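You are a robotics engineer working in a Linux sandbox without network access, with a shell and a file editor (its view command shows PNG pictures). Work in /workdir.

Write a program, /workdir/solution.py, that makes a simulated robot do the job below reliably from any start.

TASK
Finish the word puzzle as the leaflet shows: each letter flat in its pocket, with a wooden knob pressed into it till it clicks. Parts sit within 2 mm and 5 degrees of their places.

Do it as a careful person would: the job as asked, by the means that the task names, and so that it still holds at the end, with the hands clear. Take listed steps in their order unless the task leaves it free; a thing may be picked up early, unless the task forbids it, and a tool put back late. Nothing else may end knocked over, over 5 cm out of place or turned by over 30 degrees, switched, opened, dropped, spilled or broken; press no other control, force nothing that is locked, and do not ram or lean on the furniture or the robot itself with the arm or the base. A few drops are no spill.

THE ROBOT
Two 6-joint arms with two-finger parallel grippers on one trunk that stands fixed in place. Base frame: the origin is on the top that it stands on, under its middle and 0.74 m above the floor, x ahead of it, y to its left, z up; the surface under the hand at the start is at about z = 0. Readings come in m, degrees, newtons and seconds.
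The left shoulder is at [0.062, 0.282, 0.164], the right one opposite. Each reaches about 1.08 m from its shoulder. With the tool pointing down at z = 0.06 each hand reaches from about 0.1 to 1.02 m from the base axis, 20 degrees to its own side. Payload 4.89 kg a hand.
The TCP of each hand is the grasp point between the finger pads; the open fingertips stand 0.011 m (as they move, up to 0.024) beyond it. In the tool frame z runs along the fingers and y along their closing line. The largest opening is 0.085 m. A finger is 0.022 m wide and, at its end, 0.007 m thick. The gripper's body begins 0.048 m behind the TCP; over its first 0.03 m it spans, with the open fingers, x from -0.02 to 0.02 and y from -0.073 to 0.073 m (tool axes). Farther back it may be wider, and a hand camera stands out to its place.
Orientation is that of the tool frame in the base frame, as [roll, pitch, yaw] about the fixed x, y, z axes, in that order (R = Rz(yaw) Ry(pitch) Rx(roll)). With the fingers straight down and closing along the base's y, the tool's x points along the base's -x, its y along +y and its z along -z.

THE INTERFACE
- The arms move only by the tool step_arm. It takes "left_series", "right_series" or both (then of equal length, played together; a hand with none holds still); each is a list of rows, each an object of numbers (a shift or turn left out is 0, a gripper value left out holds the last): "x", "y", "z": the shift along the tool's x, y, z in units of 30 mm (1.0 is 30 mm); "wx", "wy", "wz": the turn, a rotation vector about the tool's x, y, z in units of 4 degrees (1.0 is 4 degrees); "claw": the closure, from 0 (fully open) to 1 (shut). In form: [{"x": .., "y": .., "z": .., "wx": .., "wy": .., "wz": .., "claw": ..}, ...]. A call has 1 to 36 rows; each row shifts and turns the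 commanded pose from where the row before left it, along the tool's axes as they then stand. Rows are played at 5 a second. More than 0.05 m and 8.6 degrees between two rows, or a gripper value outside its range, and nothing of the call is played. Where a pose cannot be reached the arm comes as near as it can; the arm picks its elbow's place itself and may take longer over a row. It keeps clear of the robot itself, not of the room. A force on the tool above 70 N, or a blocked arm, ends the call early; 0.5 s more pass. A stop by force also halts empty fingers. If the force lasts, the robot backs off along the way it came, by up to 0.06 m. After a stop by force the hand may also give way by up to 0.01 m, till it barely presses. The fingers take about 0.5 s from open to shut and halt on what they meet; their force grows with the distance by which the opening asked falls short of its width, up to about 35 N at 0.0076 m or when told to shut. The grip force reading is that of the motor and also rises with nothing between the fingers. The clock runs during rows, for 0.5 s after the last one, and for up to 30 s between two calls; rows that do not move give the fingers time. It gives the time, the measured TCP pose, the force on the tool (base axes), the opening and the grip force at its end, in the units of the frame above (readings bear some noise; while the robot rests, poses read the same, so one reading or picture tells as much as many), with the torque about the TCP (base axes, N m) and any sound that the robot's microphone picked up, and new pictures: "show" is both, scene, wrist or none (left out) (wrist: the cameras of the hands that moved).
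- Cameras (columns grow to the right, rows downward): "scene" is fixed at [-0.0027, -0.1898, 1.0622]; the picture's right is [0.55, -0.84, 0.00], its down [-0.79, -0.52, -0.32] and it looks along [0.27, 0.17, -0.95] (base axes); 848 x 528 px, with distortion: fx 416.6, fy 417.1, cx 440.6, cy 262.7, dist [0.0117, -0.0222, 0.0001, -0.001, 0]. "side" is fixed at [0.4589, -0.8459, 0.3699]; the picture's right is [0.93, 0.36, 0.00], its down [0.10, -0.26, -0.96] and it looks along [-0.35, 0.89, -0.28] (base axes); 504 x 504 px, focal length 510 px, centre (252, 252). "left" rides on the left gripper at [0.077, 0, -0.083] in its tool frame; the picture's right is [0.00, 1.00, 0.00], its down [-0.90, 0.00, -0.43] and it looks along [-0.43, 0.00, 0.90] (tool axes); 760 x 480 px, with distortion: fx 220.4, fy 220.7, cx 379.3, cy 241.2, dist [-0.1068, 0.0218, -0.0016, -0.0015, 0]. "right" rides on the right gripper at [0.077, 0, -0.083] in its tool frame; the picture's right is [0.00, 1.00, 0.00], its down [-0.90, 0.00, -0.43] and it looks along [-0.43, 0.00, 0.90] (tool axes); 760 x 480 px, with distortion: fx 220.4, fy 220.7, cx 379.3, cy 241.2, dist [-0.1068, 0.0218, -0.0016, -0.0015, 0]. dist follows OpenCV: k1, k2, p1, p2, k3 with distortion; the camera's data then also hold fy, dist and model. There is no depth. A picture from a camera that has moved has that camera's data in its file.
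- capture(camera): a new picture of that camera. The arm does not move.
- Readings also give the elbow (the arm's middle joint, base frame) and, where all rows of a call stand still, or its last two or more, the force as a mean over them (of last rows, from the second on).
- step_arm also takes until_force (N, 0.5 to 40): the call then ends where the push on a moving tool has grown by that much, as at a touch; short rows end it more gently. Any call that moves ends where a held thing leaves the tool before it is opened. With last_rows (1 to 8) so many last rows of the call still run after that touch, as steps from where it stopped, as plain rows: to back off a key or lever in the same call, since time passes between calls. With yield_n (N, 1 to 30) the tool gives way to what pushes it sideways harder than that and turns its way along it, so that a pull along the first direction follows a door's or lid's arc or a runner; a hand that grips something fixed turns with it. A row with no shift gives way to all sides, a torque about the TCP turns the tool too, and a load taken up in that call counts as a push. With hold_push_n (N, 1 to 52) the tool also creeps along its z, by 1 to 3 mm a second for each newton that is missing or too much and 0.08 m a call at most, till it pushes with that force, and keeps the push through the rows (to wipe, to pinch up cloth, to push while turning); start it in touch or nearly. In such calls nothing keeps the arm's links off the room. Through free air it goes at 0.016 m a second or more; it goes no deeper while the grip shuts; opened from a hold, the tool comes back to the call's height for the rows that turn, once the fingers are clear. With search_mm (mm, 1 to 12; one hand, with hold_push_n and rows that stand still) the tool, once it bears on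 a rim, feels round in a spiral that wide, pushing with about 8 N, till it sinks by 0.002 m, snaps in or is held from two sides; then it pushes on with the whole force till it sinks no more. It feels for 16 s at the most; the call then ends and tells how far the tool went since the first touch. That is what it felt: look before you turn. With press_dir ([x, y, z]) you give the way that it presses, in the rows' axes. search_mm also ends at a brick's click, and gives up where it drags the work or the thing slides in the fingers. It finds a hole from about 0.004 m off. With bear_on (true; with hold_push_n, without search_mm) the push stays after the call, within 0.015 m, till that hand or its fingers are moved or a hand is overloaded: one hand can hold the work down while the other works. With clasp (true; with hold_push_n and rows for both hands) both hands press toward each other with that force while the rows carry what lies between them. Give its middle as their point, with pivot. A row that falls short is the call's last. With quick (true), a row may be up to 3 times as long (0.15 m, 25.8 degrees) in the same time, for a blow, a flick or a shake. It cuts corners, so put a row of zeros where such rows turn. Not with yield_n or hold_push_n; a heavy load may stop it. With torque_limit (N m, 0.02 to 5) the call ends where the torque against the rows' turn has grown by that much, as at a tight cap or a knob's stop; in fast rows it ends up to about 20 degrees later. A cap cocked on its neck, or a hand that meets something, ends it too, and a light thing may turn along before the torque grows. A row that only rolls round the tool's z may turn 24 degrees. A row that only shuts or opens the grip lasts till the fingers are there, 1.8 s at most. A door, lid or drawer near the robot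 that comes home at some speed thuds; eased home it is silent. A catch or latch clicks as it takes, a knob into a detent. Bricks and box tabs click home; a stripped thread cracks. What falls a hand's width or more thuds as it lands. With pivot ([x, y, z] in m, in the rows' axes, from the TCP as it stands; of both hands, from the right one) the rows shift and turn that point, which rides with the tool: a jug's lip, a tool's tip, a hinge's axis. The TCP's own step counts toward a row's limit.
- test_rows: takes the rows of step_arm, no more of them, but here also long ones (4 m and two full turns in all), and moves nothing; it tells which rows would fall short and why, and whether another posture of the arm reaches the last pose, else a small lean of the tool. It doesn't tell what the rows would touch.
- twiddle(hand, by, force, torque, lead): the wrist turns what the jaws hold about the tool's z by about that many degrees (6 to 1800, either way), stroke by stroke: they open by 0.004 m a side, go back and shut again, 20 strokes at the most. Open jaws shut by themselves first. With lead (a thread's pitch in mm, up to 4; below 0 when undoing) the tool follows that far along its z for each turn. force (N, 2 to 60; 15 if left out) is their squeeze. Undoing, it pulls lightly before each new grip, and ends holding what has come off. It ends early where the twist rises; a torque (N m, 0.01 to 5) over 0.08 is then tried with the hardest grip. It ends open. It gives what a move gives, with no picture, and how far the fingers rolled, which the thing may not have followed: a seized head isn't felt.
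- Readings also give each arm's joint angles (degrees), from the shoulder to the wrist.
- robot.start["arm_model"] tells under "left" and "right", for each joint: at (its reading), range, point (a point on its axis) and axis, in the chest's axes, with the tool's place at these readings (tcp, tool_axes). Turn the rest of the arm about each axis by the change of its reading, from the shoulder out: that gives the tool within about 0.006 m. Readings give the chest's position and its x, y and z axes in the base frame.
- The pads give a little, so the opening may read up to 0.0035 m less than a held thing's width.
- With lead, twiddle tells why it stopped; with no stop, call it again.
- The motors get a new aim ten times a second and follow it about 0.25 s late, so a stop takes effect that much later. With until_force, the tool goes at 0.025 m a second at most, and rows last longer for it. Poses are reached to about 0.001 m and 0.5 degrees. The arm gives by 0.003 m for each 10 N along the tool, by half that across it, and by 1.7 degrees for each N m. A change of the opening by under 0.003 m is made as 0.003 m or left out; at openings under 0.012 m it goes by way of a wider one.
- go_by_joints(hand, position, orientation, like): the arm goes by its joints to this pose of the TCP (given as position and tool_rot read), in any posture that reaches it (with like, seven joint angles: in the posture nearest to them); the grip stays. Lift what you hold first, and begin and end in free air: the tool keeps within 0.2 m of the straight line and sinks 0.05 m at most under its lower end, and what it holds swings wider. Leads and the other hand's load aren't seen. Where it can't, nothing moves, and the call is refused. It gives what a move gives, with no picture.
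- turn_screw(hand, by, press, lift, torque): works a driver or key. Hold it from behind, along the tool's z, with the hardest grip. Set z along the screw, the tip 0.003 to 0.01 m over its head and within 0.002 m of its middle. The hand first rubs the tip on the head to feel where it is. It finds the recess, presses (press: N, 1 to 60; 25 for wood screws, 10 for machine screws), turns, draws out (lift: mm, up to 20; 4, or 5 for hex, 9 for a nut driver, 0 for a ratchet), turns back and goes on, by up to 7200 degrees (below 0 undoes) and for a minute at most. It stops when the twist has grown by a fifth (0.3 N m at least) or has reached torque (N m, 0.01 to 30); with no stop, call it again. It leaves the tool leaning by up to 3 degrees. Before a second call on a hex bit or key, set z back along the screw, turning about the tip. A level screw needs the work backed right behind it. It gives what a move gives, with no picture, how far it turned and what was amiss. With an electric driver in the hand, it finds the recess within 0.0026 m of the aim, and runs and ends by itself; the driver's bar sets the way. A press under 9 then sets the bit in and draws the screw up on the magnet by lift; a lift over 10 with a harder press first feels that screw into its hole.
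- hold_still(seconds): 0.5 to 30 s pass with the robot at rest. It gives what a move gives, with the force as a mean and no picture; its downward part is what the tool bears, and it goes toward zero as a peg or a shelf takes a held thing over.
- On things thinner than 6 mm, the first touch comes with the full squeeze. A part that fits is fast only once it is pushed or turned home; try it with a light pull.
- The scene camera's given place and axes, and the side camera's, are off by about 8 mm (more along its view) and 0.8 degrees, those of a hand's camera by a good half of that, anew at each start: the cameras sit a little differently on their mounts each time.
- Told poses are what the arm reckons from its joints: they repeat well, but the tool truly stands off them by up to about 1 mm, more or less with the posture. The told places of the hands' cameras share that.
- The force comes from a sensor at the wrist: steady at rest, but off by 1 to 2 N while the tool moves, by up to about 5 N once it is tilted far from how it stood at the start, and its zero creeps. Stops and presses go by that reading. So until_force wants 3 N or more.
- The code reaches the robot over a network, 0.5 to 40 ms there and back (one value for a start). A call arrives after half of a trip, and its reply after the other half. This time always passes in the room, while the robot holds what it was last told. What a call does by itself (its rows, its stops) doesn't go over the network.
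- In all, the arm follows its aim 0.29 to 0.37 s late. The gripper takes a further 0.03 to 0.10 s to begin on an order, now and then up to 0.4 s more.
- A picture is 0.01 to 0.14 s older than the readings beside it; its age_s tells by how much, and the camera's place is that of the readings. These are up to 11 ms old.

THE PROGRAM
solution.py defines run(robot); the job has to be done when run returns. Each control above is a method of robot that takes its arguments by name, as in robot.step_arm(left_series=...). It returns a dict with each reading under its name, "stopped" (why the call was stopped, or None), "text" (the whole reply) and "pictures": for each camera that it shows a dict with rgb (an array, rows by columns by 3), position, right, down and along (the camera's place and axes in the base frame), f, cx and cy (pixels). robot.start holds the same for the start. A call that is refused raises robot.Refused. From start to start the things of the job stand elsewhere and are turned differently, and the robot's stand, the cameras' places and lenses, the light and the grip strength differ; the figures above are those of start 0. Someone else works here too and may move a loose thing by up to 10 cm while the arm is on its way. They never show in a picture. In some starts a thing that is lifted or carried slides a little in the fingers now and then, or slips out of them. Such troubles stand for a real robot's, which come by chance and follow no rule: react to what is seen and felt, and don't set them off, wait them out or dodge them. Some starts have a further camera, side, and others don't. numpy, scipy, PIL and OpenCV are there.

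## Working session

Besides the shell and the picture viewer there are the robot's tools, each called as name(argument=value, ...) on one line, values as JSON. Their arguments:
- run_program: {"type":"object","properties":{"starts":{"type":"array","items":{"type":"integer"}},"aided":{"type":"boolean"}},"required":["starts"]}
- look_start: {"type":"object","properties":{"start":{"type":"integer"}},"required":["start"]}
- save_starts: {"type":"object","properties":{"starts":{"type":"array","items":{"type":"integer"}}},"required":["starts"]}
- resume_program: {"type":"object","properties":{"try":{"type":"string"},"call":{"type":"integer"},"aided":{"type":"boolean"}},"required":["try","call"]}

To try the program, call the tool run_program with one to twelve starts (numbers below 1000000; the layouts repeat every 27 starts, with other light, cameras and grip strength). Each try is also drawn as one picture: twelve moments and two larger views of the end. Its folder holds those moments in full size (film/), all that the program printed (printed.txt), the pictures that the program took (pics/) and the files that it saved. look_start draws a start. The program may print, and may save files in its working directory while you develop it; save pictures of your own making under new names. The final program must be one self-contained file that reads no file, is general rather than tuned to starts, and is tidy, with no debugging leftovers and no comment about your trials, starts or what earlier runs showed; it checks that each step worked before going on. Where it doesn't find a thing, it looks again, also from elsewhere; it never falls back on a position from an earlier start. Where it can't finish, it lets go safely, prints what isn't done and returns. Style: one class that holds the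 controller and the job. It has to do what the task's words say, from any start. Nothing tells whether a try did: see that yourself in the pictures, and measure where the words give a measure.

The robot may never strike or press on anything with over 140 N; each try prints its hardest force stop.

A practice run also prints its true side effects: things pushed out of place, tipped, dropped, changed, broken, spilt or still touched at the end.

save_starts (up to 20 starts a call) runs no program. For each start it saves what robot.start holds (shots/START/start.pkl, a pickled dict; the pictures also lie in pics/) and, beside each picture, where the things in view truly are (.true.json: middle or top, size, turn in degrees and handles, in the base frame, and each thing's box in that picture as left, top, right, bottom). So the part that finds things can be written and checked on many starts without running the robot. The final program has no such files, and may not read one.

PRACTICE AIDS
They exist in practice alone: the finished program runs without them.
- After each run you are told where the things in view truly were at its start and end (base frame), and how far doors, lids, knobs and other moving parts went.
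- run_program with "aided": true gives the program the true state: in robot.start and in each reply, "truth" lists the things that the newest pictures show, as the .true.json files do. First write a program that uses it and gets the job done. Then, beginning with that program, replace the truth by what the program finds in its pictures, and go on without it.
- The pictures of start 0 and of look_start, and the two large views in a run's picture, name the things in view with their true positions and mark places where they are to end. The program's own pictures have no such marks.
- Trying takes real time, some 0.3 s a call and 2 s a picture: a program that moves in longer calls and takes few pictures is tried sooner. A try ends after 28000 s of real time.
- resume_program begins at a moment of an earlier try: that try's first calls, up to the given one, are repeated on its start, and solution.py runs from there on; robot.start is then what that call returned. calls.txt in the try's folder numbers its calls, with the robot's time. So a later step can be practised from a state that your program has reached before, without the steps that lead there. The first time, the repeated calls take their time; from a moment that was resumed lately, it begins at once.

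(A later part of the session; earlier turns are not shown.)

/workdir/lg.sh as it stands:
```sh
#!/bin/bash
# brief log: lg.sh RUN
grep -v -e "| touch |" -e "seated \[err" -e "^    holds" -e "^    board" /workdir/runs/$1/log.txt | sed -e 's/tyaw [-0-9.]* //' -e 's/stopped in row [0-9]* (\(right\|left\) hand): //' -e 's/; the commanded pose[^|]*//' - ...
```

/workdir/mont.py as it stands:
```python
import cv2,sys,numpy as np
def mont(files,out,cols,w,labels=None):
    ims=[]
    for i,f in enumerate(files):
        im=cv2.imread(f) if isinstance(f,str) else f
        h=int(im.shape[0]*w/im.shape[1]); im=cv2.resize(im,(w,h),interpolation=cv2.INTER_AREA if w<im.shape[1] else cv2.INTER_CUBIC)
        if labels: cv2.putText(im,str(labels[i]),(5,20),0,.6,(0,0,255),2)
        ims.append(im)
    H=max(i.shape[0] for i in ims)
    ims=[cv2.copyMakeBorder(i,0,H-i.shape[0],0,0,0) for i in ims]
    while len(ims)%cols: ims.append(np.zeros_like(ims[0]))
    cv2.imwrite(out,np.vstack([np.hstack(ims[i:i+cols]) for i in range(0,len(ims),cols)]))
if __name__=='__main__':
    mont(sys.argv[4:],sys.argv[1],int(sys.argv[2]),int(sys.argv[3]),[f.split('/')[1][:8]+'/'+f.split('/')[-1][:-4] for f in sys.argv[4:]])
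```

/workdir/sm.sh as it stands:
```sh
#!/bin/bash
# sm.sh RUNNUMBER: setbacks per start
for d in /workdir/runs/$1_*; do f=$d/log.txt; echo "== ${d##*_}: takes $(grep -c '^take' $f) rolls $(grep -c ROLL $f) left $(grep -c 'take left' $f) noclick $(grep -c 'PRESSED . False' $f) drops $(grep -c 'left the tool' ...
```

```bash
cd /workdir && ./sm.sh 025 && ./lg.sh 025_start125 | tail -80
```

```text
== start108: takes 24 rolls 5 left 0 noclick 0 drops 1 scans 4 tf 0 pecks 21 lay 6
      1  A: a part is not where it was.
      1  A: the grip is not the one planned.
      1  A: no grip can be had on a part.
      1  A: the hand was held up on its way down.
== start110: takes 15 rolls 0 left 0 noclick 0 drops 0 scans 2 tf 0 pecks 15 lay 4
      1  Y: the grip is not the one planned.
== start111: takes 15 rolls 0 left 0 noclick 0 drops 3 scans 1 tf 3 pecks 11 lay 4
      1  P: the arm did not get where it was going.
      2  Y: the arm did not get where it was going.
== start112: takes 12 rolls 0 left 0 noclick 0 drops 0 scans 1 tf 0 pecks 11 lay 4
== start113: takes 11 rolls 0 left 0 noclick 0 drops 0 scans 1 tf 0 pecks 9 lay 8
== start114: takes 10 rolls 0 left 0 noclick 0 drops 0 scans 1 tf 0 pecks 8 lay 4
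== start115: takes 12 rolls 0 left 0 noclick 0 drops 0 scans 1 tf 0 pecks 10 lay 4
== start116: takes 11 rolls 0 left 0 noclick 0 drops 0 scans 1 tf 0 pecks 8 lay 4
      1  L: the grip is not the one planned.
== start117: takes 10 rolls 0 left 0 noclick 0 drops 0 scans 1 tf 0 pecks 8 lay 4
== start118: takes 11 rolls 0 left 0 noclick 0 drops 0 scans 1 tf 0 pecks 8 lay 6
      2  L: the fingers came down on something.
== start124: takes 17 rolls 0 left 0 noclick 0 drops 5 scans 2 tf 4 pecks 12 lay 4
      1  P: a part has slipped out.
      2  P: the arm did not get where it was going.
      2  L: the arm did not get where it was going.
== start125: takes 19 rolls 0 left 0 noclick 0 drops 2 scans 2 tf 1 pecks 0 lay 0
      1  P: the arm did not get where it was going.
      4  P: the fingers came down on something.
      3  P: the grip is not the one planned.
      1  P: the fingers came down on something.
      3  P: the grip is not the one planned.
      1  P: the fingers came down on something.
      2  P: the grip is not the one planned.
      2  P: the fingers came down on something.
      1  P: the grip is not the one planned.
take right P(184.5,43.8,1.9 y-5.3 d-20.0 r0.7) az175 lean0 w65.0 open77.0 cost2.8 v37
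 lower short 2.9 take
Setback at the P: the fingers came down on something.
inspect [191.9 45.6 10.4] v38-40 t202.0
 P(183.3,44.2,1.9 y-6.7 d-20.4 r0.7) 
take right P(183.3,44.2,1.9 y-6.7 d-20.4 r0.7) az173 lean0 w65.0 open77.0 cost7.5 v41
 lower short 2.8 take
Setback at the P: the fingers came down on something.
inspect [190.4 45.6 10.4] v42-44 t219.4
 P(182.6,44.0,1.5 y-7.3 d-19.8 r0.3) 
take right P(182.6,44.0,1.5 y-7.3 d-19.8 r0.3) az173 lean30 w65.0 open77.0 cost4.1 v45
 lower short 4.3 take
Setback at the P: the fingers came down on something.
inspect [190.5 45.4 10. ] v46-48 t240.6
 P(175.7,44.8,1.3 y-12.3 d-16.7 r0.1) 
take right P(175.7,44.8,1.3 y-12.3 d-16.7 r0.1) az-12 lean0 w65.0 open72.0 cost8.7 v49
 lower short 1.9 take
Setback at the P: the grip is not the one planned.
inspect [184.5 48.3 9.4] v50-52 t272.1
 P(169.5,40.2,-0.0 y-16.6 d-0.0 r-0.0) 
take right P(169.5,40.2,-0.0 y-16.6 d-0.0 r-0.0) az-107 lean15 w15.5 open27.5 cost7.9 v53
 <come 0.59> lower short 0.2 take
Setback at the P: the grip is not the one planned.
inspect [179.6 40. 5.5] v54-56 t294.6
 P(169.5,40.3,-0.0 y-16.3 d-0.0 r-0.0) 
take right P(169.5,40.3,-0.0 y-16.3 d-0.0 r-0.0) az74 lean-15 w15.5 open27.5 cost7.1 v57
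 <come 0.69> lower short -0.2 take
Setback at the P: the grip is not the one planned.
inspect [179.9 40.3 5.5] v58-60 t320.1
 P(169.5,40.0,-0.0 y-16.5 d-0.0 r0.0) 
take right P(169.5,40.0,-0.0 y-16.5 d-0.0 r0.0) az-16 lean-30 w65.0 open77.0 cost4.7 v61
 lower short 4.4 take
Setback at the P: the fingers came down on something.
inspect [179.7 39.4 5.5] v62-64 t348.1
 P(169.5,41.1,-0.0 y-14.5 d0.0 r-0.0) 
take right P(169.5,41.1,-0.0 y-14.5 d0.0 r-0.0) az-15 lean0 w65.0 open77.0 cost11.2 v65
 <come 0.70> lower short 1.4 take
 send | the held thing left the tool| [167.3 44.8 29.9] w54.1 [ 0.3 2.5 15.2]
Setback at the P: the grip is not the one planned.
inspect [180.6 45.1 5.6] v66-68 t369.6
 P(168.2,35.5,-0.0 y-14.6 d-0.0 r0.0) 
take right P(168.2,35.5,-0.0 y-14.6 d-0.0 r0.0) az-105 lean0 w15.5 open27.5 cost10.0 v69
 <come 0.60> lower short -0.7 take
Setback at the P: the grip is not the one planned.
inspect [178.7 35.2 5.5] v70-72 t392.4
 P(168.0,35.5,-0.0 y-14.5 d-0.0 r-0.0) 
take right P(168.0,35.5,-0.0 y-14.5 d-0.0 r-0.0) az76 lean-15 w15.5 open27.5 cost10.6 v73
 <come 0.69> lower short 0.4 take
Setback at the P: the grip is not the one planned.
inspect [179.2 36.1 5.6] v74-76 t419.1
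 P(168.3,35.6,-0.0 y-14.4 d0.0 r-0.0) 
take right P(168.3,35.6,-0.0 y-14.4 d0.0 r-0.0) az-14 lean-30 w65.0 open77.0 cost8.2 v77
 lower short 5.7 take
Setback at the P: the fingers came down on something.
inspect [178. 35.4 5.5] v78-80 t443.2
 P(168.3,36.0,-0.0 y-14.7 d-0.0 r-0.0) 
take right P(168.3,36.0,-0.0 y-14.7 d-0.0 r-0.0) az165 lean0 w65.0 open77.0 cost13.8 v81
 <come 0.52> lower short 1.0 take
Setback at the P: the grip is not the one planned.
inspect [179.6 40.5 5.6] v82-84 t470.9
 P(167.3,31.9,-0.0 y-14.8 d0.0 r-0.0) 
take right P(167.3,31.9,-0.0 y-14.8 d0.0 r-0.0) az165 lean0 w65.0 open77.0 cost16.0 v85
 <come 0.59> lower short 1.3 take
Setback at the P: the grip is not the one planned.
inspect [177.7 35.2 5.5] v86-88 t493.1
 P(166.4,26.1,-1.0 y-14.8 d-2.4 r-0.3) 
take right P(166.4,26.1,-1.0 y-14.8 d-2.4 r-0.3) az-15 lean0 w65.0 open72.0 cost9.0 v89
 lower short 4.5 take
Setback at the P: the fingers came down on something.
inspect [176.5 25.9 4.9] v90-92 t516.6
 P(166.2,26.4,-0.0 y-15.3 d-0.0 r-0.0) 
take right P(166.2,26.4,-0.0 y-15.3 d-0.0 r-0.0) az165 lean42 w65.0 open77.0 cost6.5 v93
 lower short 4.8 take
Setback at the P: the fingers came down on something.
inspect [176.6 26.2 5.5] v94-96 t535.1
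 P(165.5,25.9,-0.0 y-13.1 d0.0 r0.0) 
take right P(165.5,25.9,-0.0 y-13.1 d0.0 r0.0) az-13 lean0 w65.0 open77.0 cost13.0 v97
 <come 0.70> lower short 1.2 take
Setback at the P: the grip is not the one planned.
Not finished, as there were too many setbacks. Still to do: P, L, A, Y.
```

```bash
cd /workdir && wc -l src/*
```

```text
  294 src/a_geom.py
  181 src/b_shapes.py
  248 src/c_camera.py
  156 src/d_find.py
  122 src/d_grips.py
   51 src/dev_collect.py
   22 src/dev_collect2.py
   81 src/dev_log.py
  204 src/e_motion.py
  458 src/f_job.py
 1817 total
```

```bash
cd /workdir && ./lg.sh 025_start125 | head -50; cat src/f_job
```

```text
calibrate right 5 B(266.0,110.7,0.0 y-90.0 d-0.0 r0.0) [2.2 2.8 3.6 0.4 0.3 0.3]
scan 11 P(186.7,-152.3,0.0 y111.4 d0.0 r-0.0) L(486.2,272.0,0.0 y-146.8 d0.0 r0.0) A(262.6,399.7,0.0 y179.4 d0.0 r-0.0) Y(384.7,-177.6,0.0 y119.4 d0.0 r-0.0) block(386.2,
inspect [ 180.8 -144.2 5.5] v11-13 t58.1
 P(186.5,-152.6,-0.0 y111.2 d0.0 r-0.0) 
take right P(186.5,-152.6,-0.0 y111.2 d0.0 r-0.0) az-159 lean0 w45.3 open57.3 cost0.4 v14
 <come 0.89> lower short -0.1 take
 send | the held thing left the tool| [268. 83.2 113.5] w33.3 [0.1 0.3 0.7]
 travel failed [ 59.6 30.6 91.1 121.9 90.1 -120.2]
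Setback at the P: the arm did not get where it was going.
inspect [307. 78.7 18.1] v15-17 t84.9
 knob(314.3,76.9,23.3 y-166.7 d24.7) 
take right knob(314.3,76.9,23.3 y-166.7 d24.7) az-167 lean0 w15.0 open27.0 cost0.0 v18
 <come 0.90> lower short 0.7 take
 lower short 8.4 set_down
inspect [268.8 90.9 40. ] v19-21 t118.2
scan 8 L(486.2,272.0,0.0 y-146.8 d0.0 r0.0) A(262.6,399.7,0.0 y179.4 d0.0 r-0.0) Y(384.7,-177.6,0.0 y119.4 d0.0 r-0.0) block(386.1,110.4,-0.0 y-89.9 d-0.0 r-0.0) P(183.2,
inspect [193.1 47.9 5.5] v30-32 t149.2
 P(185.8,43.7,2.0 y-4.2 d-20.5 r0.2) 
take right P(185.8,43.7,2.0 y-4.2 d-20.5 r0.2) az-4 lean0 w65.0 open77.0 cost2.8 v33
 lower short 2.8 take
Setback at the P: the fingers came down on something.
inspect [193.2 45.7 10.5] v34-36 t176.1
 P(184.5,43.8,1.9 y-5.3 d-20.0 r0.7) 
take right P(184.5,43.8,1.9 y-5.3 d-20.0 r0.7) az175 lean0 w65.0 open77.0 cost2.8 v37
 lower short 2.9 take
Setback at the P: the fingers came down on something.
inspect [191.9 45.6 10.4] v38-40 t202.0
 P(183.3,44.2,1.9 y-6.7 d-20.4 r0.7) 
take right P(183.3,44.2,1.9 y-6.7 d-20.4 r0.7) az173 lean0 w65.0 open77.0 cost7.5 v41
 lower short 2.8 take
Setback at the P: the fingers came down on something.
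inspect [190.4 45.6 10.4] v42-44 t219.4
 P(182.6,44.0,1.5 y-7.3 d-19.8 r0.3) 
take right P(182.6,44.0,1.5 y-7.3 d-19.8 r0.3) az173 lean30 w65.0 open77.0 cost4.1 v45
 lower short 4.3 take
Setback at the P: the fingers came down on something.
inspect [190.5 45.4 10. ] v46-48 t240.6
 P(175.7,44.8,1.3 y-12.3 d-16.7 r0.1) 
take right P(175.7,44.8,1.3 y-12.3 d-16.7 r0.1) az-12 lean0 w65.0 open72.0 cost8.7 v49
 lower short 1.9 take
Setback at the P: the grip is not the one planned.
inspect [184.5 48.3 9.4] v50-52 t272.1
 P(169.5,40.2,-0.0 y-16.6 d-0.0 r-0.0) 
take right P(169.5,40.2,-0.0 y-16.6 d-0.0 r-0.0) az-107 lean15 w15.5 open27.5 cost7.9 v53
 <come 0.59> lower short 0.2 take
Setback at the P: the grip is not the one planned.
inspect [179.6 40. 5.5] v54-56 t294.6
 P(169.5,40.3,-0.0 y-16.3 d-0.0 r-0.0) 
take right P(169.5,40.3,-0.0 y-16.3 d-0.0 r-0.0) az74 lean-15 w15.5 open27.5 cost7.1 v57
 <come 0.69> lower short -0.2 takecat: src/f_job: No such file or directory
```

```bash
cd /workdir && ls src runs/025_start125 | head -30; cat mk.sh lv.py; cat src/f_job.py
```

```text
runs/025_start125:
calls.txt
film
film.png
log.txt
pics
printed.txt
solution.py
v_000.pkl
v_001.pkl
v_002.pkl
v_003.pkl
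v_004.pkl
v_005.pkl
v_006.pkl
v_007.pkl
v_008.pkl
v_009.pkl
v_010.pkl
v_011.pkl
v_012.pkl
v_013.pkl
v_014.pkl
v_015.pkl
v_016.pkl
v_017.pkl
v_018.pkl
v_019.pkl
v_020.pkl
v_021.pkl
#!/bin/bash
cd /workdir && python build.py a_geom b_shapes c_camera d_find d_grips e_motion f_job "$@" && python -c "import solution"
# view saved pictures of a dev run: lv.py RUN n [n..]
import sys,pickle,cv2,numpy as np
src=''.join(open(f'/workdir/src/{p}.py').read() for p in ('a_geom','b_shapes','c_camera','d_find','d_grips','e_motion','f_job'))
exec(compile(src,'src','exec'))
from mont import mont
np.set_printoptions(precision=2,suppress=True,linewidth=200)
def load(run,n,camera=None,hand_only=False):
    d=pickle.load(open(f'/workdir/runs/{run}/v_{n:03d}.pkl','rb'))
    if d['pic']['rgb'].ndim<3: d['pic']['rgb']=cv2.imdecode(d['pic']['rgb'],1)
    v=make_view(d['pic'],camera or d['camera'])
    pieces=[carried(d['tool'],p) for p in hand_pieces(d['w'])]
    if not hand_only:
        pieces+=capsule_pieces(STAND,np.s_[:])+capsule_pieces(arm_capsules(d['hand'],d['q'],FULL_OPENING),np.s_[:5])+capsule_pieces(arm_capsules(OTHER[d['hand']],PARKED,FULL_OPENING),np.s_[:5])
        pieces+=[carried(k.pose,1.15*KNOB_POINTS) for k in d['fixed'].values()]+[p for b in d['furniture'] if b.half[1]<.9 for p in solid_pieces(b)]
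    v=cover(v,pieces); v.d=d
    return v
def loads(run,ns):
    V=[load(run,ns[0])]; return V+[load(run,n,V[0].camera) for n in ns[1:]]
def draw(v,items,z=1):
    im=v.d['pic']['rgb'][...,::-1].copy()
    if z!=1: im=cv2.resize(im,None,fx=z,fy=z,interpolation=cv2.INTER_CUBIC)
    for sh,pose in items:
        for u in project(v,contour(SHAPES[sh] if isinstance(sh,str) else sh,pose,place(eye_pose(v)))[0]):
            cv2.circle(im,tuple(np.round((u+.5)*z-.5).astype(int)),0 if z<3 else 1,(255,0,255),-1)
    return im
def crop(v,im,p,r,z=1):
    u,w=((project(v,p)+.5)*z).astype(int); r*=z
    im=cv2.copyMakeBorder(im,r,r,r,r,0); u=np.clip(u,0,im.shape[1]-2*r); w=np.clip(w,0,im.shape[0]-2*r)
    return im[w:w+2*r,u:u+2*r].copy()
if __name__=='__main__':
    run=sys.argv[1]; ns=[int(a) for a in sys.argv[2:] if ',' not in a]; at=[np.array(eval(a))*1e-3 for a in sys.argv[2:] if ',' in a]
    V=loads(run,ns)
    if at:
        r=int(at[0][3]*1e3) if len(at[0])>3 else 80
        mont([crop(v,draw(v,[],3),at[0][:3],r,3) for v in V],'v/a.png',min(len(V),4),350,ns)
    else: mont([draw(v,[]) for v in V],'v/a.png',min(len(V),2),640,ns)

    def close_views(self, target, count=3, height=0.135):
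        views = []
        for _ in range(count):
            views += filter(None, [self.look_at(target + self.random.normal(size=3) * 4 * MM, height, apart_from=views)])
        return views

    def wide_views(self, again=False):
        """Pictures of the whole table: from set places at first, from nearer and elsewhere when looking again."""
        if again:
            targets = grid([0.1, 0.36], [-0.2, 0.03, 0.26, 0.47], [0]) + self.random.normal(size=(8, 3)) * [0.03, 0.03, 0]
            return list(filter(None, (self.look_at(target, 0.3) for target in targets)))
        tools = [tool_frame(vec(x, y, z), 180, lean) @ frame(-CAMERA) for x, y, z, lean in SURVEY]
        return [self.table_view(self.picture()) for tool in tools if self.travel(joints_for(self.hand, tool))]

    # ------------------------------------------------------------ knowing what lies where

    @property
    def camera(self):
        return self.cameras[self.hand]

    @property
    def to_do(self):
        return [name for name in WORD if name not in self.fixed]

    def things(self):
        return [*self.flats.values(), *self.knobs, *self.fixed.values()]

    def level_solids(self, without=None):
        return ([flat_solid(name, self.camera.board) for name in ("board", "base", "stops")]
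                + [flat_solid(flat.name, flat.pose) for flat in self.flats.values() if flat is not without])

    def solids(self, without=None):
        knobs = [knob for knob in self.things() if knob.name == "knob" and knob is not without]
        return self.furniture + self.level_solids(without) + [body for knob in knobs for body in solids_of(knob)]

    def board_only(self, view):
        """A view without the parts that hide some of the board."""
        return cover(view, [carried(thing.pose, points_of(thing.name)) for thing in self.things()])

    def calibrate(self, board):
        """Fits the board's pose and the camera's mounting together, to pictures of the board from all round."""
        views = [self.look_at(place(board) + [0, aside, 0], height, azimuth + np.arange(-30, 31, 15), [lean])
                 for azimuth, aside, height, lean in BOARD_VIEWS]
        views = list(filter(None, views))
        views += self.close_views(place(board), len(BOARD_VIEWS) - len(views), 0.18)
        if self.camera.white is None:
            self.camera.white = table_tint(views, plane(place(board), 0.25, 5 * MM))
        self.camera.board = fit_mounting([self.board_only(view) for view in views], board) if views else None
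        return views

    def survey(self):
        """Finds the board, the furniture and all the parts."""
        table = vec(0.25, 0.1, 0)
        for attempt in range(4):
            views = self.wide_views(again=attempt > 0)
            self.camera.white = table_tint(views, plane(table, (0.25, 0.4), 5 * MM))
            score, board = find_flat(views, SHAPES["board"], table, (0.3, 0.45), 4 * MM, 6)
            near_views = self.calibrate(board) if score > 0.4 else []
            if self.camera.board is not None:
                self.furniture = find_furniture(views, self.camera.board)
                pieces = [piece for body in self.furniture for piece in solid_pieces(body)]
                self.scan([cover(view, pieces) for view in views + near_views])
                return
        raise RuntimeError("the board is not to be found")

    def scan(self, views):
        """Notes the letters, the block and whatever may be a knob, anywhere on the table."""
        centre = place(self.camera.board) + [0.03, 0, 0]
        for name in (*WORD, "block"):
            if name not in self.flats:
                score, pose = find_flat(views, SHAPES[name], centre, 0.25 if name == "block" else (0.34, 0.52), 3 * MM, 6)
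                if score > 0.2:
                    self.flats[name] = part(name, pose)
        for strength, spot in knob_spots(self.knob_views(views), self.level_solids(), centre, (0.34, 0.52), 2 * MM):
            self.suspect_knob(spot, strength)

    def suspect_knob(self, spot, rank):
        if all(length((spot - middle(knob))[:2]) > 0.02 for knob in self.knobs) and self.in_the_open(spot):
            self.knobs.append(part("knob", frame(spot - [7 * MM, 0, 0]), rank))

    def in_the_open(self, point):
        return min(solid_gap(point, self.furniture) - 8 * MM, (segment_gap(point, point, STAND.a, STAND.b) - STAND.radius).min()) > 0

    def knob_views(self, views):
        return [with_backdrop(view, self.camera.board, self.flats.values()) for view in views]

    def follow_board(self, views):
        """The board has a little play between its stops."""
        self.camera.board = fit([self.board_only(view) for view in views], SHAPES["board"], self.camera.board, BOARD_PLAY)

    def inspect(self, centre):
        """Looks closely at the things round a point; those that are not there any more are forgotten."""
        def near(thing, reach=0.04):
            return length((middle(thing) - centre)[:2]) < reach

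        views = self.close_views(centre)
        if not views:
            self.knobs = [knob for knob in self.knobs if not near(knob, 0.01)]
            raise RuntimeError("no picture can be taken of a part")
        if ground(centre[None], self.level_solids()[:3]).any():
            self.follow_board(views)
        flats = [flat for flat in self.flats.values() if near(flat, 0.11) and flat.name not in self.fixed]
        for flat in flats:
            score, pose = find_part(views, flat, self.camera.board, self.level_solids(flat))
            if score > 0.45 and (near(flat) or not flat.seated):
                flat.pose = pose
                flat.fresh, flat.seated = near(flat), self.in_pocket(flat)
            elif near(flat, 0.02):
                del self.flats[flat.name]
        views = self.knob_views(views)
        standing = [fit_standing_knob(views, flat) for flat in flats if flat.name in WORD and flat.fresh and near(flat)]
        standing = [pose for score, pose in standing if score > 0.6]
        views = [cover(view, [carried(pose, 1.15 * KNOB_POINTS) for pose in standing]) for view in views]
        found = [part("knob", pose) for pose in standing + find_knobs(views, self.level_solids(), centre, 0.065)
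                 if self.in_the_open(middle(part("knob", pose)))]
        for knob in found:
            knob.fresh = near(knob)
        self.knobs = found + [knob for knob in self.knobs if not near(knob, 0.04)
                              and all(length(middle(knob) - middle(new)) > 0.015 for new in found)]

    def in_pocket(self, flat):
        return flat.name in WORD and (np.abs(to_twist(inverse(self.camera.board @ POCKET[flat.name]) @ flat.pose)) < SEAT).all()

    def perched(self, knob):
        """Whether a knob lies on the board or on another thing, and not on the table alone."""
        under = ground(carried(knob.pose, vec([0, 9, 20], 0, 0) * MM), self.level_solids(), MM)
        return under.max() > 0 or (knob.rank == 1 and abs(dip_of(knob.pose) - LYING_DIP) > 9)

    # ------------------------------------------------------------ planning

    def homes(self, thing):
        """The poses in which a thing is to end; a knob's peg is at the mouth of the next hole."""
        if thing.name in WORD:
            return (self.camera.board @ POCKET[thing.name])[None]
        letter = self.flats.get(self.to_do[0])
        pose = letter.pose if letter and letter.seated else self.camera.board @ POCKET[self.to_do[0]]
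        return frame(hole_of(part(self.to_do[0], pose)) + PEG_TIP * UP, np.arange(0, 360, 15), 90)

    def varied_grips(self, hand, thing, others, for_setting=False):
        """The free grips on a thing; those like one that has failed cost more, and setbacks stir the order."""
        grips = free_grips(hand, thing, others, for_setting)
        cost = grips.cost + self.random.random(len(grips.cost)) * 1.5 * max(self.setbacks - 1, 0)
        for tool in self.failed_grips:
            cost += 4 * (length(place(grips.tool - tool)) < 0.02) * (dot(grips.tool[:, :3, :3], tool[:3, :3]).sum(1) > 2.85)
        return altered(grips, cost=cost)

    def way_home(self, thing, others):
        """(grip, goal) by which the right hand can bring a thing straight to its place, or None."""
        goals = self.homes(thing)
        costs = self.random.random(len(goals)) * self.setbacks
        way = delivery("right", self.varied_grips("right", thing, others, for_setting=True), goals, costs, others)
        return way and (way[0], goals[way[1]])

    def way_aside(self, hand, thing, others):
        """(grip, goal) by which a hand can lay a thing on bare table, best where it has a way home from; or None."""
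        grips = self.varied_grips(hand, thing, others)
        goals, costs = spare_places(thing, others)
        first = way = delivery(hand, grips, goals, costs, others)
        for _ in range(30):
            if way is None or self.way_home(altered(thing, pose=goals[way[1]]), others):
                break
            costs[(np.abs(wrap(yaw(goals) - yaw(goals[way[1]]))) < 1) & (length(place(goals) - place(goals[way[1]])) < 0.1)] = np.nan
            way = delivery(hand, grips, goals, costs, others)
        way = way or first
        return way and (way[0], goals[way[1]])

    # ------------------------------------------------------------ handling

    def hover_over(self, tool):
        if not self.travel(joints_for(self.hand, shifted(tool, HOVER * UP))):
            raise RuntimeError("the arm did not get where it was going")

    def approach(self, tool, height):
        """Down to a little over a pose, and exactly there."""
        over = shifted(tool, height * UP)
        if not self.play([over], stride=0.012, until_force=3 * TOUCH):
            raise RuntimeError("the hand was held up on its way down")
        self.settle(over)

    def come_down_to(self, thing, tool, opening):
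        """Checks from above that a thing is still there and brings the tool near; gives the tool pose as it has to be."""
        for other in self.things():
            other.fresh = False
        self.opening[self.hand] = opening
        self.hover_over(tool)
        views, shape = self.knob_views([self.picture()]), SHAPES[thing.name]
        pose = fit(views, shape, thing.pose, NEAR_LYING if thing.name == "knob" else NEAR_FLAT, (3, 2, 1.5))
        shift = (middle(altered(thing, pose=pose)) - middle(thing)) * [1, 1, 0]
        if agreement(views, shape, pose) < 0.45 or length(shift) > 3 * MM or length(to_twist(inverse(pose) @ thing.pose)[3:]) > 8:
            raise RuntimeError("a part is not where it was")
        thing.pose = shifted(thing.pose, shift)
        self.approach(shifted(tool, shift), 0.02)
        return shifted(tool, shift)

    def take(self, thing, grip):
        """Grips a thing and lifts it."""
        self.tried_grips = [grip.tool]
        short = self.lower(self.come_down_to(thing, grip.tool, grip.opening))
        if short > 2.5 * MM:
            raise RuntimeError("the fingers came down on something")
        if self.readings["stopped"]:
            self.play([shifted(self.tool(), 0.8 * MM * UP)])
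        self.set_opening(grip.width - SQUEEZE if grip.width > 2 * SQUEEZE else 0.0)
        self.held = Record(thing=thing, grip=grip, source=self.tool(), pose=inverse(self.tool()) @ thing.pose)
        self.held.pose[1, 3] = grip.held[1, 3]
        self.load, self.clicked = carried(self.held.pose, points_of(thing.name)), False
        if abs(self.width() - grip.width) > 4.5 * MM:
            raise RuntimeError("the grip is not the one planned")
        self.rise()
        self.check_grip()

    def gripping(self):
        return self.width() > self.opening[self.hand] + 5 * MM

    def check_grip(self):
        if not self.gripping():
            raise RuntimeError("a part has slipped out")

    def roll_clear(self, knob, tool, stroke):
        """Rolls a knob a little way under the shut fingertips, away from what it lies against."""
        if not MM < self.lower(shifted(self.come_down_to(knob, tool, 0.0), -3 * MM * UP)) < 5 * MM:
            raise RuntimeError("the fingers did not come down on the knob")
        pressing = shifted(self.tool(), -1.2 * MM * UP)
        self.play([pressing, shifted(pressing, stroke)], stride=0.002)
        knob.pose = shifted(knob.pose, stroke / 2)
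        self.rise()

    def look_in_hand(self):
        """Measures how the held thing sits in the fingers; gives the picture."""
        self.check_grip()
        held, view = self.held, self.picture()
        views = [with_backdrop(view, self.camera.board, [flat for flat in self.flats.values() if flat is not held.thing])]
        shape = altered(SHAPES[held.thing.name], lifted=True)
        freedom = HELD_KNOB if held.thing.name == "knob" else HELD_LETTER
        near = fit(views, shape, self.tool() @ held.pose, freedom, (3, 2, 1.5, 1.5))
        far = fit(views, shape, self.tool() @ held.pose, 6 * freedom, (8, 6, 4, 3, 2, 1.5, 1.5))
        score, held.thing.pose = best([(agreement(views, shape, near), near), (agreement(views, shape, far) - 0.08, far)])
        held.pose = inverse(self.tool()) @ held.thing.pose
        if score < 0.35:
            raise RuntimeError("a part has shifted in the fingers")
        return view

    def let_go(self):
        thing = self.held.thing
        thing.pose = self.tool() @ self.held.pose
        thing.pose = shifted(thing.pose, min(0.04 - middle(thing)[2], 0.0) * UP)
        self.set_opening(min(max(self.held.grip.opening, self.width() + 4 * MM), FULL_OPENING))
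        self.held, self.load = None, np.empty((0, 3))
        self.rise()

    def set_down(self, tool):
        self.hover_over(tool)
        self.lower(shifted(tool, -4 * MM * UP))
        self.let_go()
        self.setbacks = 0

    def aim_home(self, goal):
        """The tool pose that brings the held thing to a pose given in the board's axes, measured from right above."""
        self.hover_over(self.camera.board @ goal @ inverse(self.held.pose))
        self.follow_board([self.table_view(self.look_in_hand())])
        tool = self.camera.board @ goal @ inverse(self.held.pose)
        if room(self.hand, shifted(tool, 6 * MM * UP)[None], self.held.grip.opening, self.solids(self.held.thing))[0] < -2 * MM:
            raise RuntimeError("a part sits badly in the fingers")
        return tool

    def lay_in(self, letter):
        """Lowers the held letter into its pocket, and lets go only if it has gone in."""
        for x, y in ((0, 0), (0, 0), (0, 1.4), (0, -1.4), (1.4, 0), (-1.4, 0)):
            tool = self.aim_home(POCKET[letter.name] @ frame(vec(x, y, 0) * MM))
            self.approach(tool, 0.011)
            if self.lower(shifted(tool, -2 * MM * UP)) < 5.7 * MM:
                return self.let_go()
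            self.rise()
        self.suspect_knob(middle(part(letter.name, self.camera.board @ POCKET[letter.name])), 0.5)
        raise RuntimeError(f"the {letter.name} does not go into its pocket")

    def stand_in(self, letter, goal):
        """Feels for the hole with the held knob's peg, which goes deeper there than beside it, and leaves it standing."""
        tool = self.aim_home(inverse(self.camera.board) @ goal)
        letter.seated = False
        beside = shifted(tool, 6.5 * MM * letter.pose[:3, 1])
        self.approach(beside, 6 * MM)
        level = self.lower(shifted(beside, -5 * MM * UP)) - 5 * MM
        if abs(level) > 4 * MM:
            raise RuntimeError(f"the peg does not touch the {letter.name} where it should")
        for offset in carried(frame(0 * UP, yaw(tool)), PECKS):
            self.check_grip()
            over = shifted(tool, offset + (level + 2.5 * MM) * UP)
            self.play([shifted(self.tool(), 2.5 * MM * UP), over])
            self.settle(over)
            if self.lower(shifted(over, -7.5 * MM * UP)) < 4.2 * MM:
                self.send([{}] * 5, hold_push_n=8, press_dir=(-self.tool()[2, :3]).tolist())
                self.aim[self.hand] = self.tool()
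                return self.let_go()
        raise RuntimeError(f"the peg does not find the hole of the {letter.name}")

    def press(self, knob, letter):
        """Presses a standing knob home with the shut fingertips, which draw its head over the hole and rock it if it jams."""
        hole = hole_of(letter)
        tools = tool_frame(vec(*place(knob.pose)[:2], hole[2] + PEG_ROOT + HEAD_TOP), np.arange(0, 360, 15))
        tools = tools @ frame(-fingertip(0.0) * UP)
        tools = tools[room(self.hand, tools, 0.0, self.solids(knob)) > 0]
        self.opening[self.hand], knob.fresh = 0.0, False
        number = self.go_to_any(shifted(tools, HOVER * UP), self.random.random(len(tools)) * self.setbacks)
        if number is None:
            raise RuntimeError("there is no room to press a knob")
        deepest = shifted(tools[number], -3 * MM * UP)
        self.approach(tools[number], 0.011)
        if self.lower(deepest) < MM:
            raise RuntimeError(f"there is no knob in the {letter.name}")
        for force in PRESS_FORCES:
            rocking = hole + 2 * MM * heading(np.arange(0, 361 * (force > 25), 30))
            path = np.r_[np.linspace(place(self.tool()), hole, 4), rocking, [hole] * 5]
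            rows = [{"x": x, "y": y} for x, y, _ in (np.diff(path, axis=0) * [1, 1, 0] @ self.tool()[:3, :3] / 0.03).tolist()]
            if self.send(rows, hold_push_n=force)["stopped"] or self.clicked:
                break
        self.aim[self.hand] = self.tool()
        self.play([shifted(self.tool(), (force * 0.3 + 4) * MM * UP)])
        proud = self.lower(shifted(self.tool(), (place(deepest) - place(self.tool()))[2] * UP)) - 3 * MM
        self.rise()
        if proud > (2.5 if self.clicked else 1.2) * MM:
            raise RuntimeError(f"the knob does not go home in the {letter.name}")
        self.knobs = [other for other in self.knobs if other is not knob]
        self.fixed[letter.name] = altered(knob, pose=frame(hole + PEG_ROOT * UP, 0, 90))
        self.setbacks = 0

    # ------------------------------------------------------------ the job

    def put_aside(self, thing):
        """Lays a thing on bare table; where the hand cannot take it, sees to it that it can be taken."""
        others = self.solids(thing)
        way = self.way_aside(self.hand, thing, others)
        hemmed_in = thing.name == "knob" and solid_gap(place(thing.pose), others) < 0.025
        on_table = place(thing.pose)[2] < HEAD_RADIUS + 2 * MM
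        doubtful = way is None or (on_table and (way[0].cost > 8 or self.setbacks % 4 == 3))
        roll = hemmed_in and doubtful and self.setbacks % 4 != 2 and drag(self.hand, thing, others)
        if roll:
            self.setbacks += 1
            return self.roll_clear(thing, *roll)
        if way:
            self.take(thing, way[0])
            return self.set_down(way[1] @ inverse(way[0].held))
        if self.hand == "right" and self.way_aside("left", thing, others):
            return self.hand_over(thing)
        loose = [other for other in [*self.knobs, *self.flats.values()] if other is not thing and other.name != "block"
                 and other.rank == 1 and not other.seated and length(middle(other) - middle(thing)) < 0.08]
        for other in sorted(loose, key=lambda other: length(middle(other) - middle(thing))):
            if self.way_aside(self.hand, other, self.solids(other)):
                return self.put_aside(other)
        thing.fresh = False
        raise RuntimeError("no grip can be had on a part")

    def hand_over(self, thing):
        """Has the left hand bring a thing to where the right one can take it."""
        board, centre = self.camera.board, middle(thing)
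        self.take_turn("left")
        if self.camera.board is None:
            self.calibrate(board)
        if self.camera.board is None:
            raise RuntimeError("the left camera does not make out the board")
        thing.fresh = False
        self.inspect(centre)
        alike = [other for other in self.things() if other.name == thing.name and other.fresh]
        if alike:
            self.put_aside(min(alike, key=lambda other: length(middle(other) - centre)))

    def next_thing(self, letter):
        """What has to be dealt with next for a letter to lie in its pocket with a knob in it; None if it is lost."""
        def promise(knob):
            trouble = sum(length(middle(knob) - spot) < 0.02 for spot in self.troubles)
            return knob.rank + 9 * stands_in(knob, letter) + (length(middle(knob) - middle(letter)) < 0.05) - 0.3 * trouble

        if letter.seated:
            return max(self.knobs, default=None, key=lambda knob: promise(knob) + 0.5 * knob.fresh)
        pocket = middle(part(letter.name, self.camera.board @ POCKET[letter.name]))
        in_the_way = [knob for knob in self.knobs if self.perched(knob) and not stands_in(knob, letter) and promise(knob) > -0.3
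                      and min(length(middle(knob) - middle(letter)) + 0.04, length(middle(knob) - pocket)) < 0.1]
        return letter if not letter.fresh and self.in_pocket(letter) else (in_the_way + [letter])[0]

    def step(self, name):
        """Takes one step toward a letter's lying in its pocket with a knob pressed into it."""
        self.tried_grips = []
        self.take_turn("right")
        letter = self.flats.get(name)
        thing = letter and self.next_thing(letter)
        if thing is None:
            return self.scan(self.wide_views(again=True))
        self.focus = middle(thing)
        if not thing.fresh:
            return self.inspect(self.focus)
        if thing.name == "knob" and stands_in(thing, letter):
            return self.press(thing, letter)
        ready = thing is letter or (letter.seated and not self.perched(thing))
        way = ready and self.setbacks % 4 != 3 and self.way_home(thing, self.solids(thing))
        if not way:
            return self.put_aside(thing)
        self.take(thing, way[0])
        return self.lay_in(letter) if thing is letter else self.stand_in(letter, way[1])

    def look_over(self):
        """Checks that the finished letters still lie in their pockets; those that don't are to be done again."""
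        views = self.close_views(place(self.camera.board), height=0.19)
        for name in WORD:
            pose = fit(views, SHAPES[name], self.camera.board @ POCKET[name], NEAR_FLAT)
            if agreement(views, SHAPES[name], pose) < 0.6:
                self.knobs.append(self.fixed.pop(name))
                self.flats[name].seated = False

    def recover(self):
        """After a setback: puts back what the hand holds, and clears the hand from the table."""
        self.setbacks += 1
        self.troubles.append(self.focus)
        self.failed_grips += self.tried_grips
        if self.held is not None:
            self.send([{}] * 2)
            source = self.held.source
            if self.gripping() and length(place(self.tool()) - place(source)) > 3 * MM:
                self.rise()
                self.travel(joints_for(self.hand, shifted(source, HOVER * UP)))
                self.lower(shifted(self.tool(), (place(source) - place(self.tool()))[2] * UP))
            self.let_go()
        self.rise()

    def work(self):
        for hand in MIRROR:
            self.hand = hand
            self.rise(0.33)
            if hand == "right":
                self.travel(DRAWN_IN)
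        self.take_turn("right")
        self.survey()
        for _ in range(MOST_STEPS):
            name = self.to_do[0]
            try:
                self.step(name)
            except RuntimeError as setback:
                print(f"Setback at the {name}: {setback}.")
                self.recover()
            if not self.to_do:
                self.look_over()
            if not self.to_do:
                return
            if self.setbacks > MOST_SETBACKS:
                break
        raise RuntimeError("there were too many setbacks")

    def run(self):
        try:
            self.work()
        except (RuntimeError, self.robot.Refused) as trouble:
            self.recover()
            print(f"Not finished, as {trouble}. Still to do: {', '.join(self.to_do)}.")
        self.rise(0.15)


def run(robot):
    WordPuzzle(robot).run()
```

```bash
cd /workdir && python lv.py 025_start125 30 31 32 33 50 51 52 53 54 55 56 57 180,42,5,70 && grep -n "red\|P \|letter" runs/025_start125/printed.txt | head -20; tail -30 runs/025_start125/printed.txt | cut -c1-300
```

```text
done  t 559.2 pics 98 cpu 44
```

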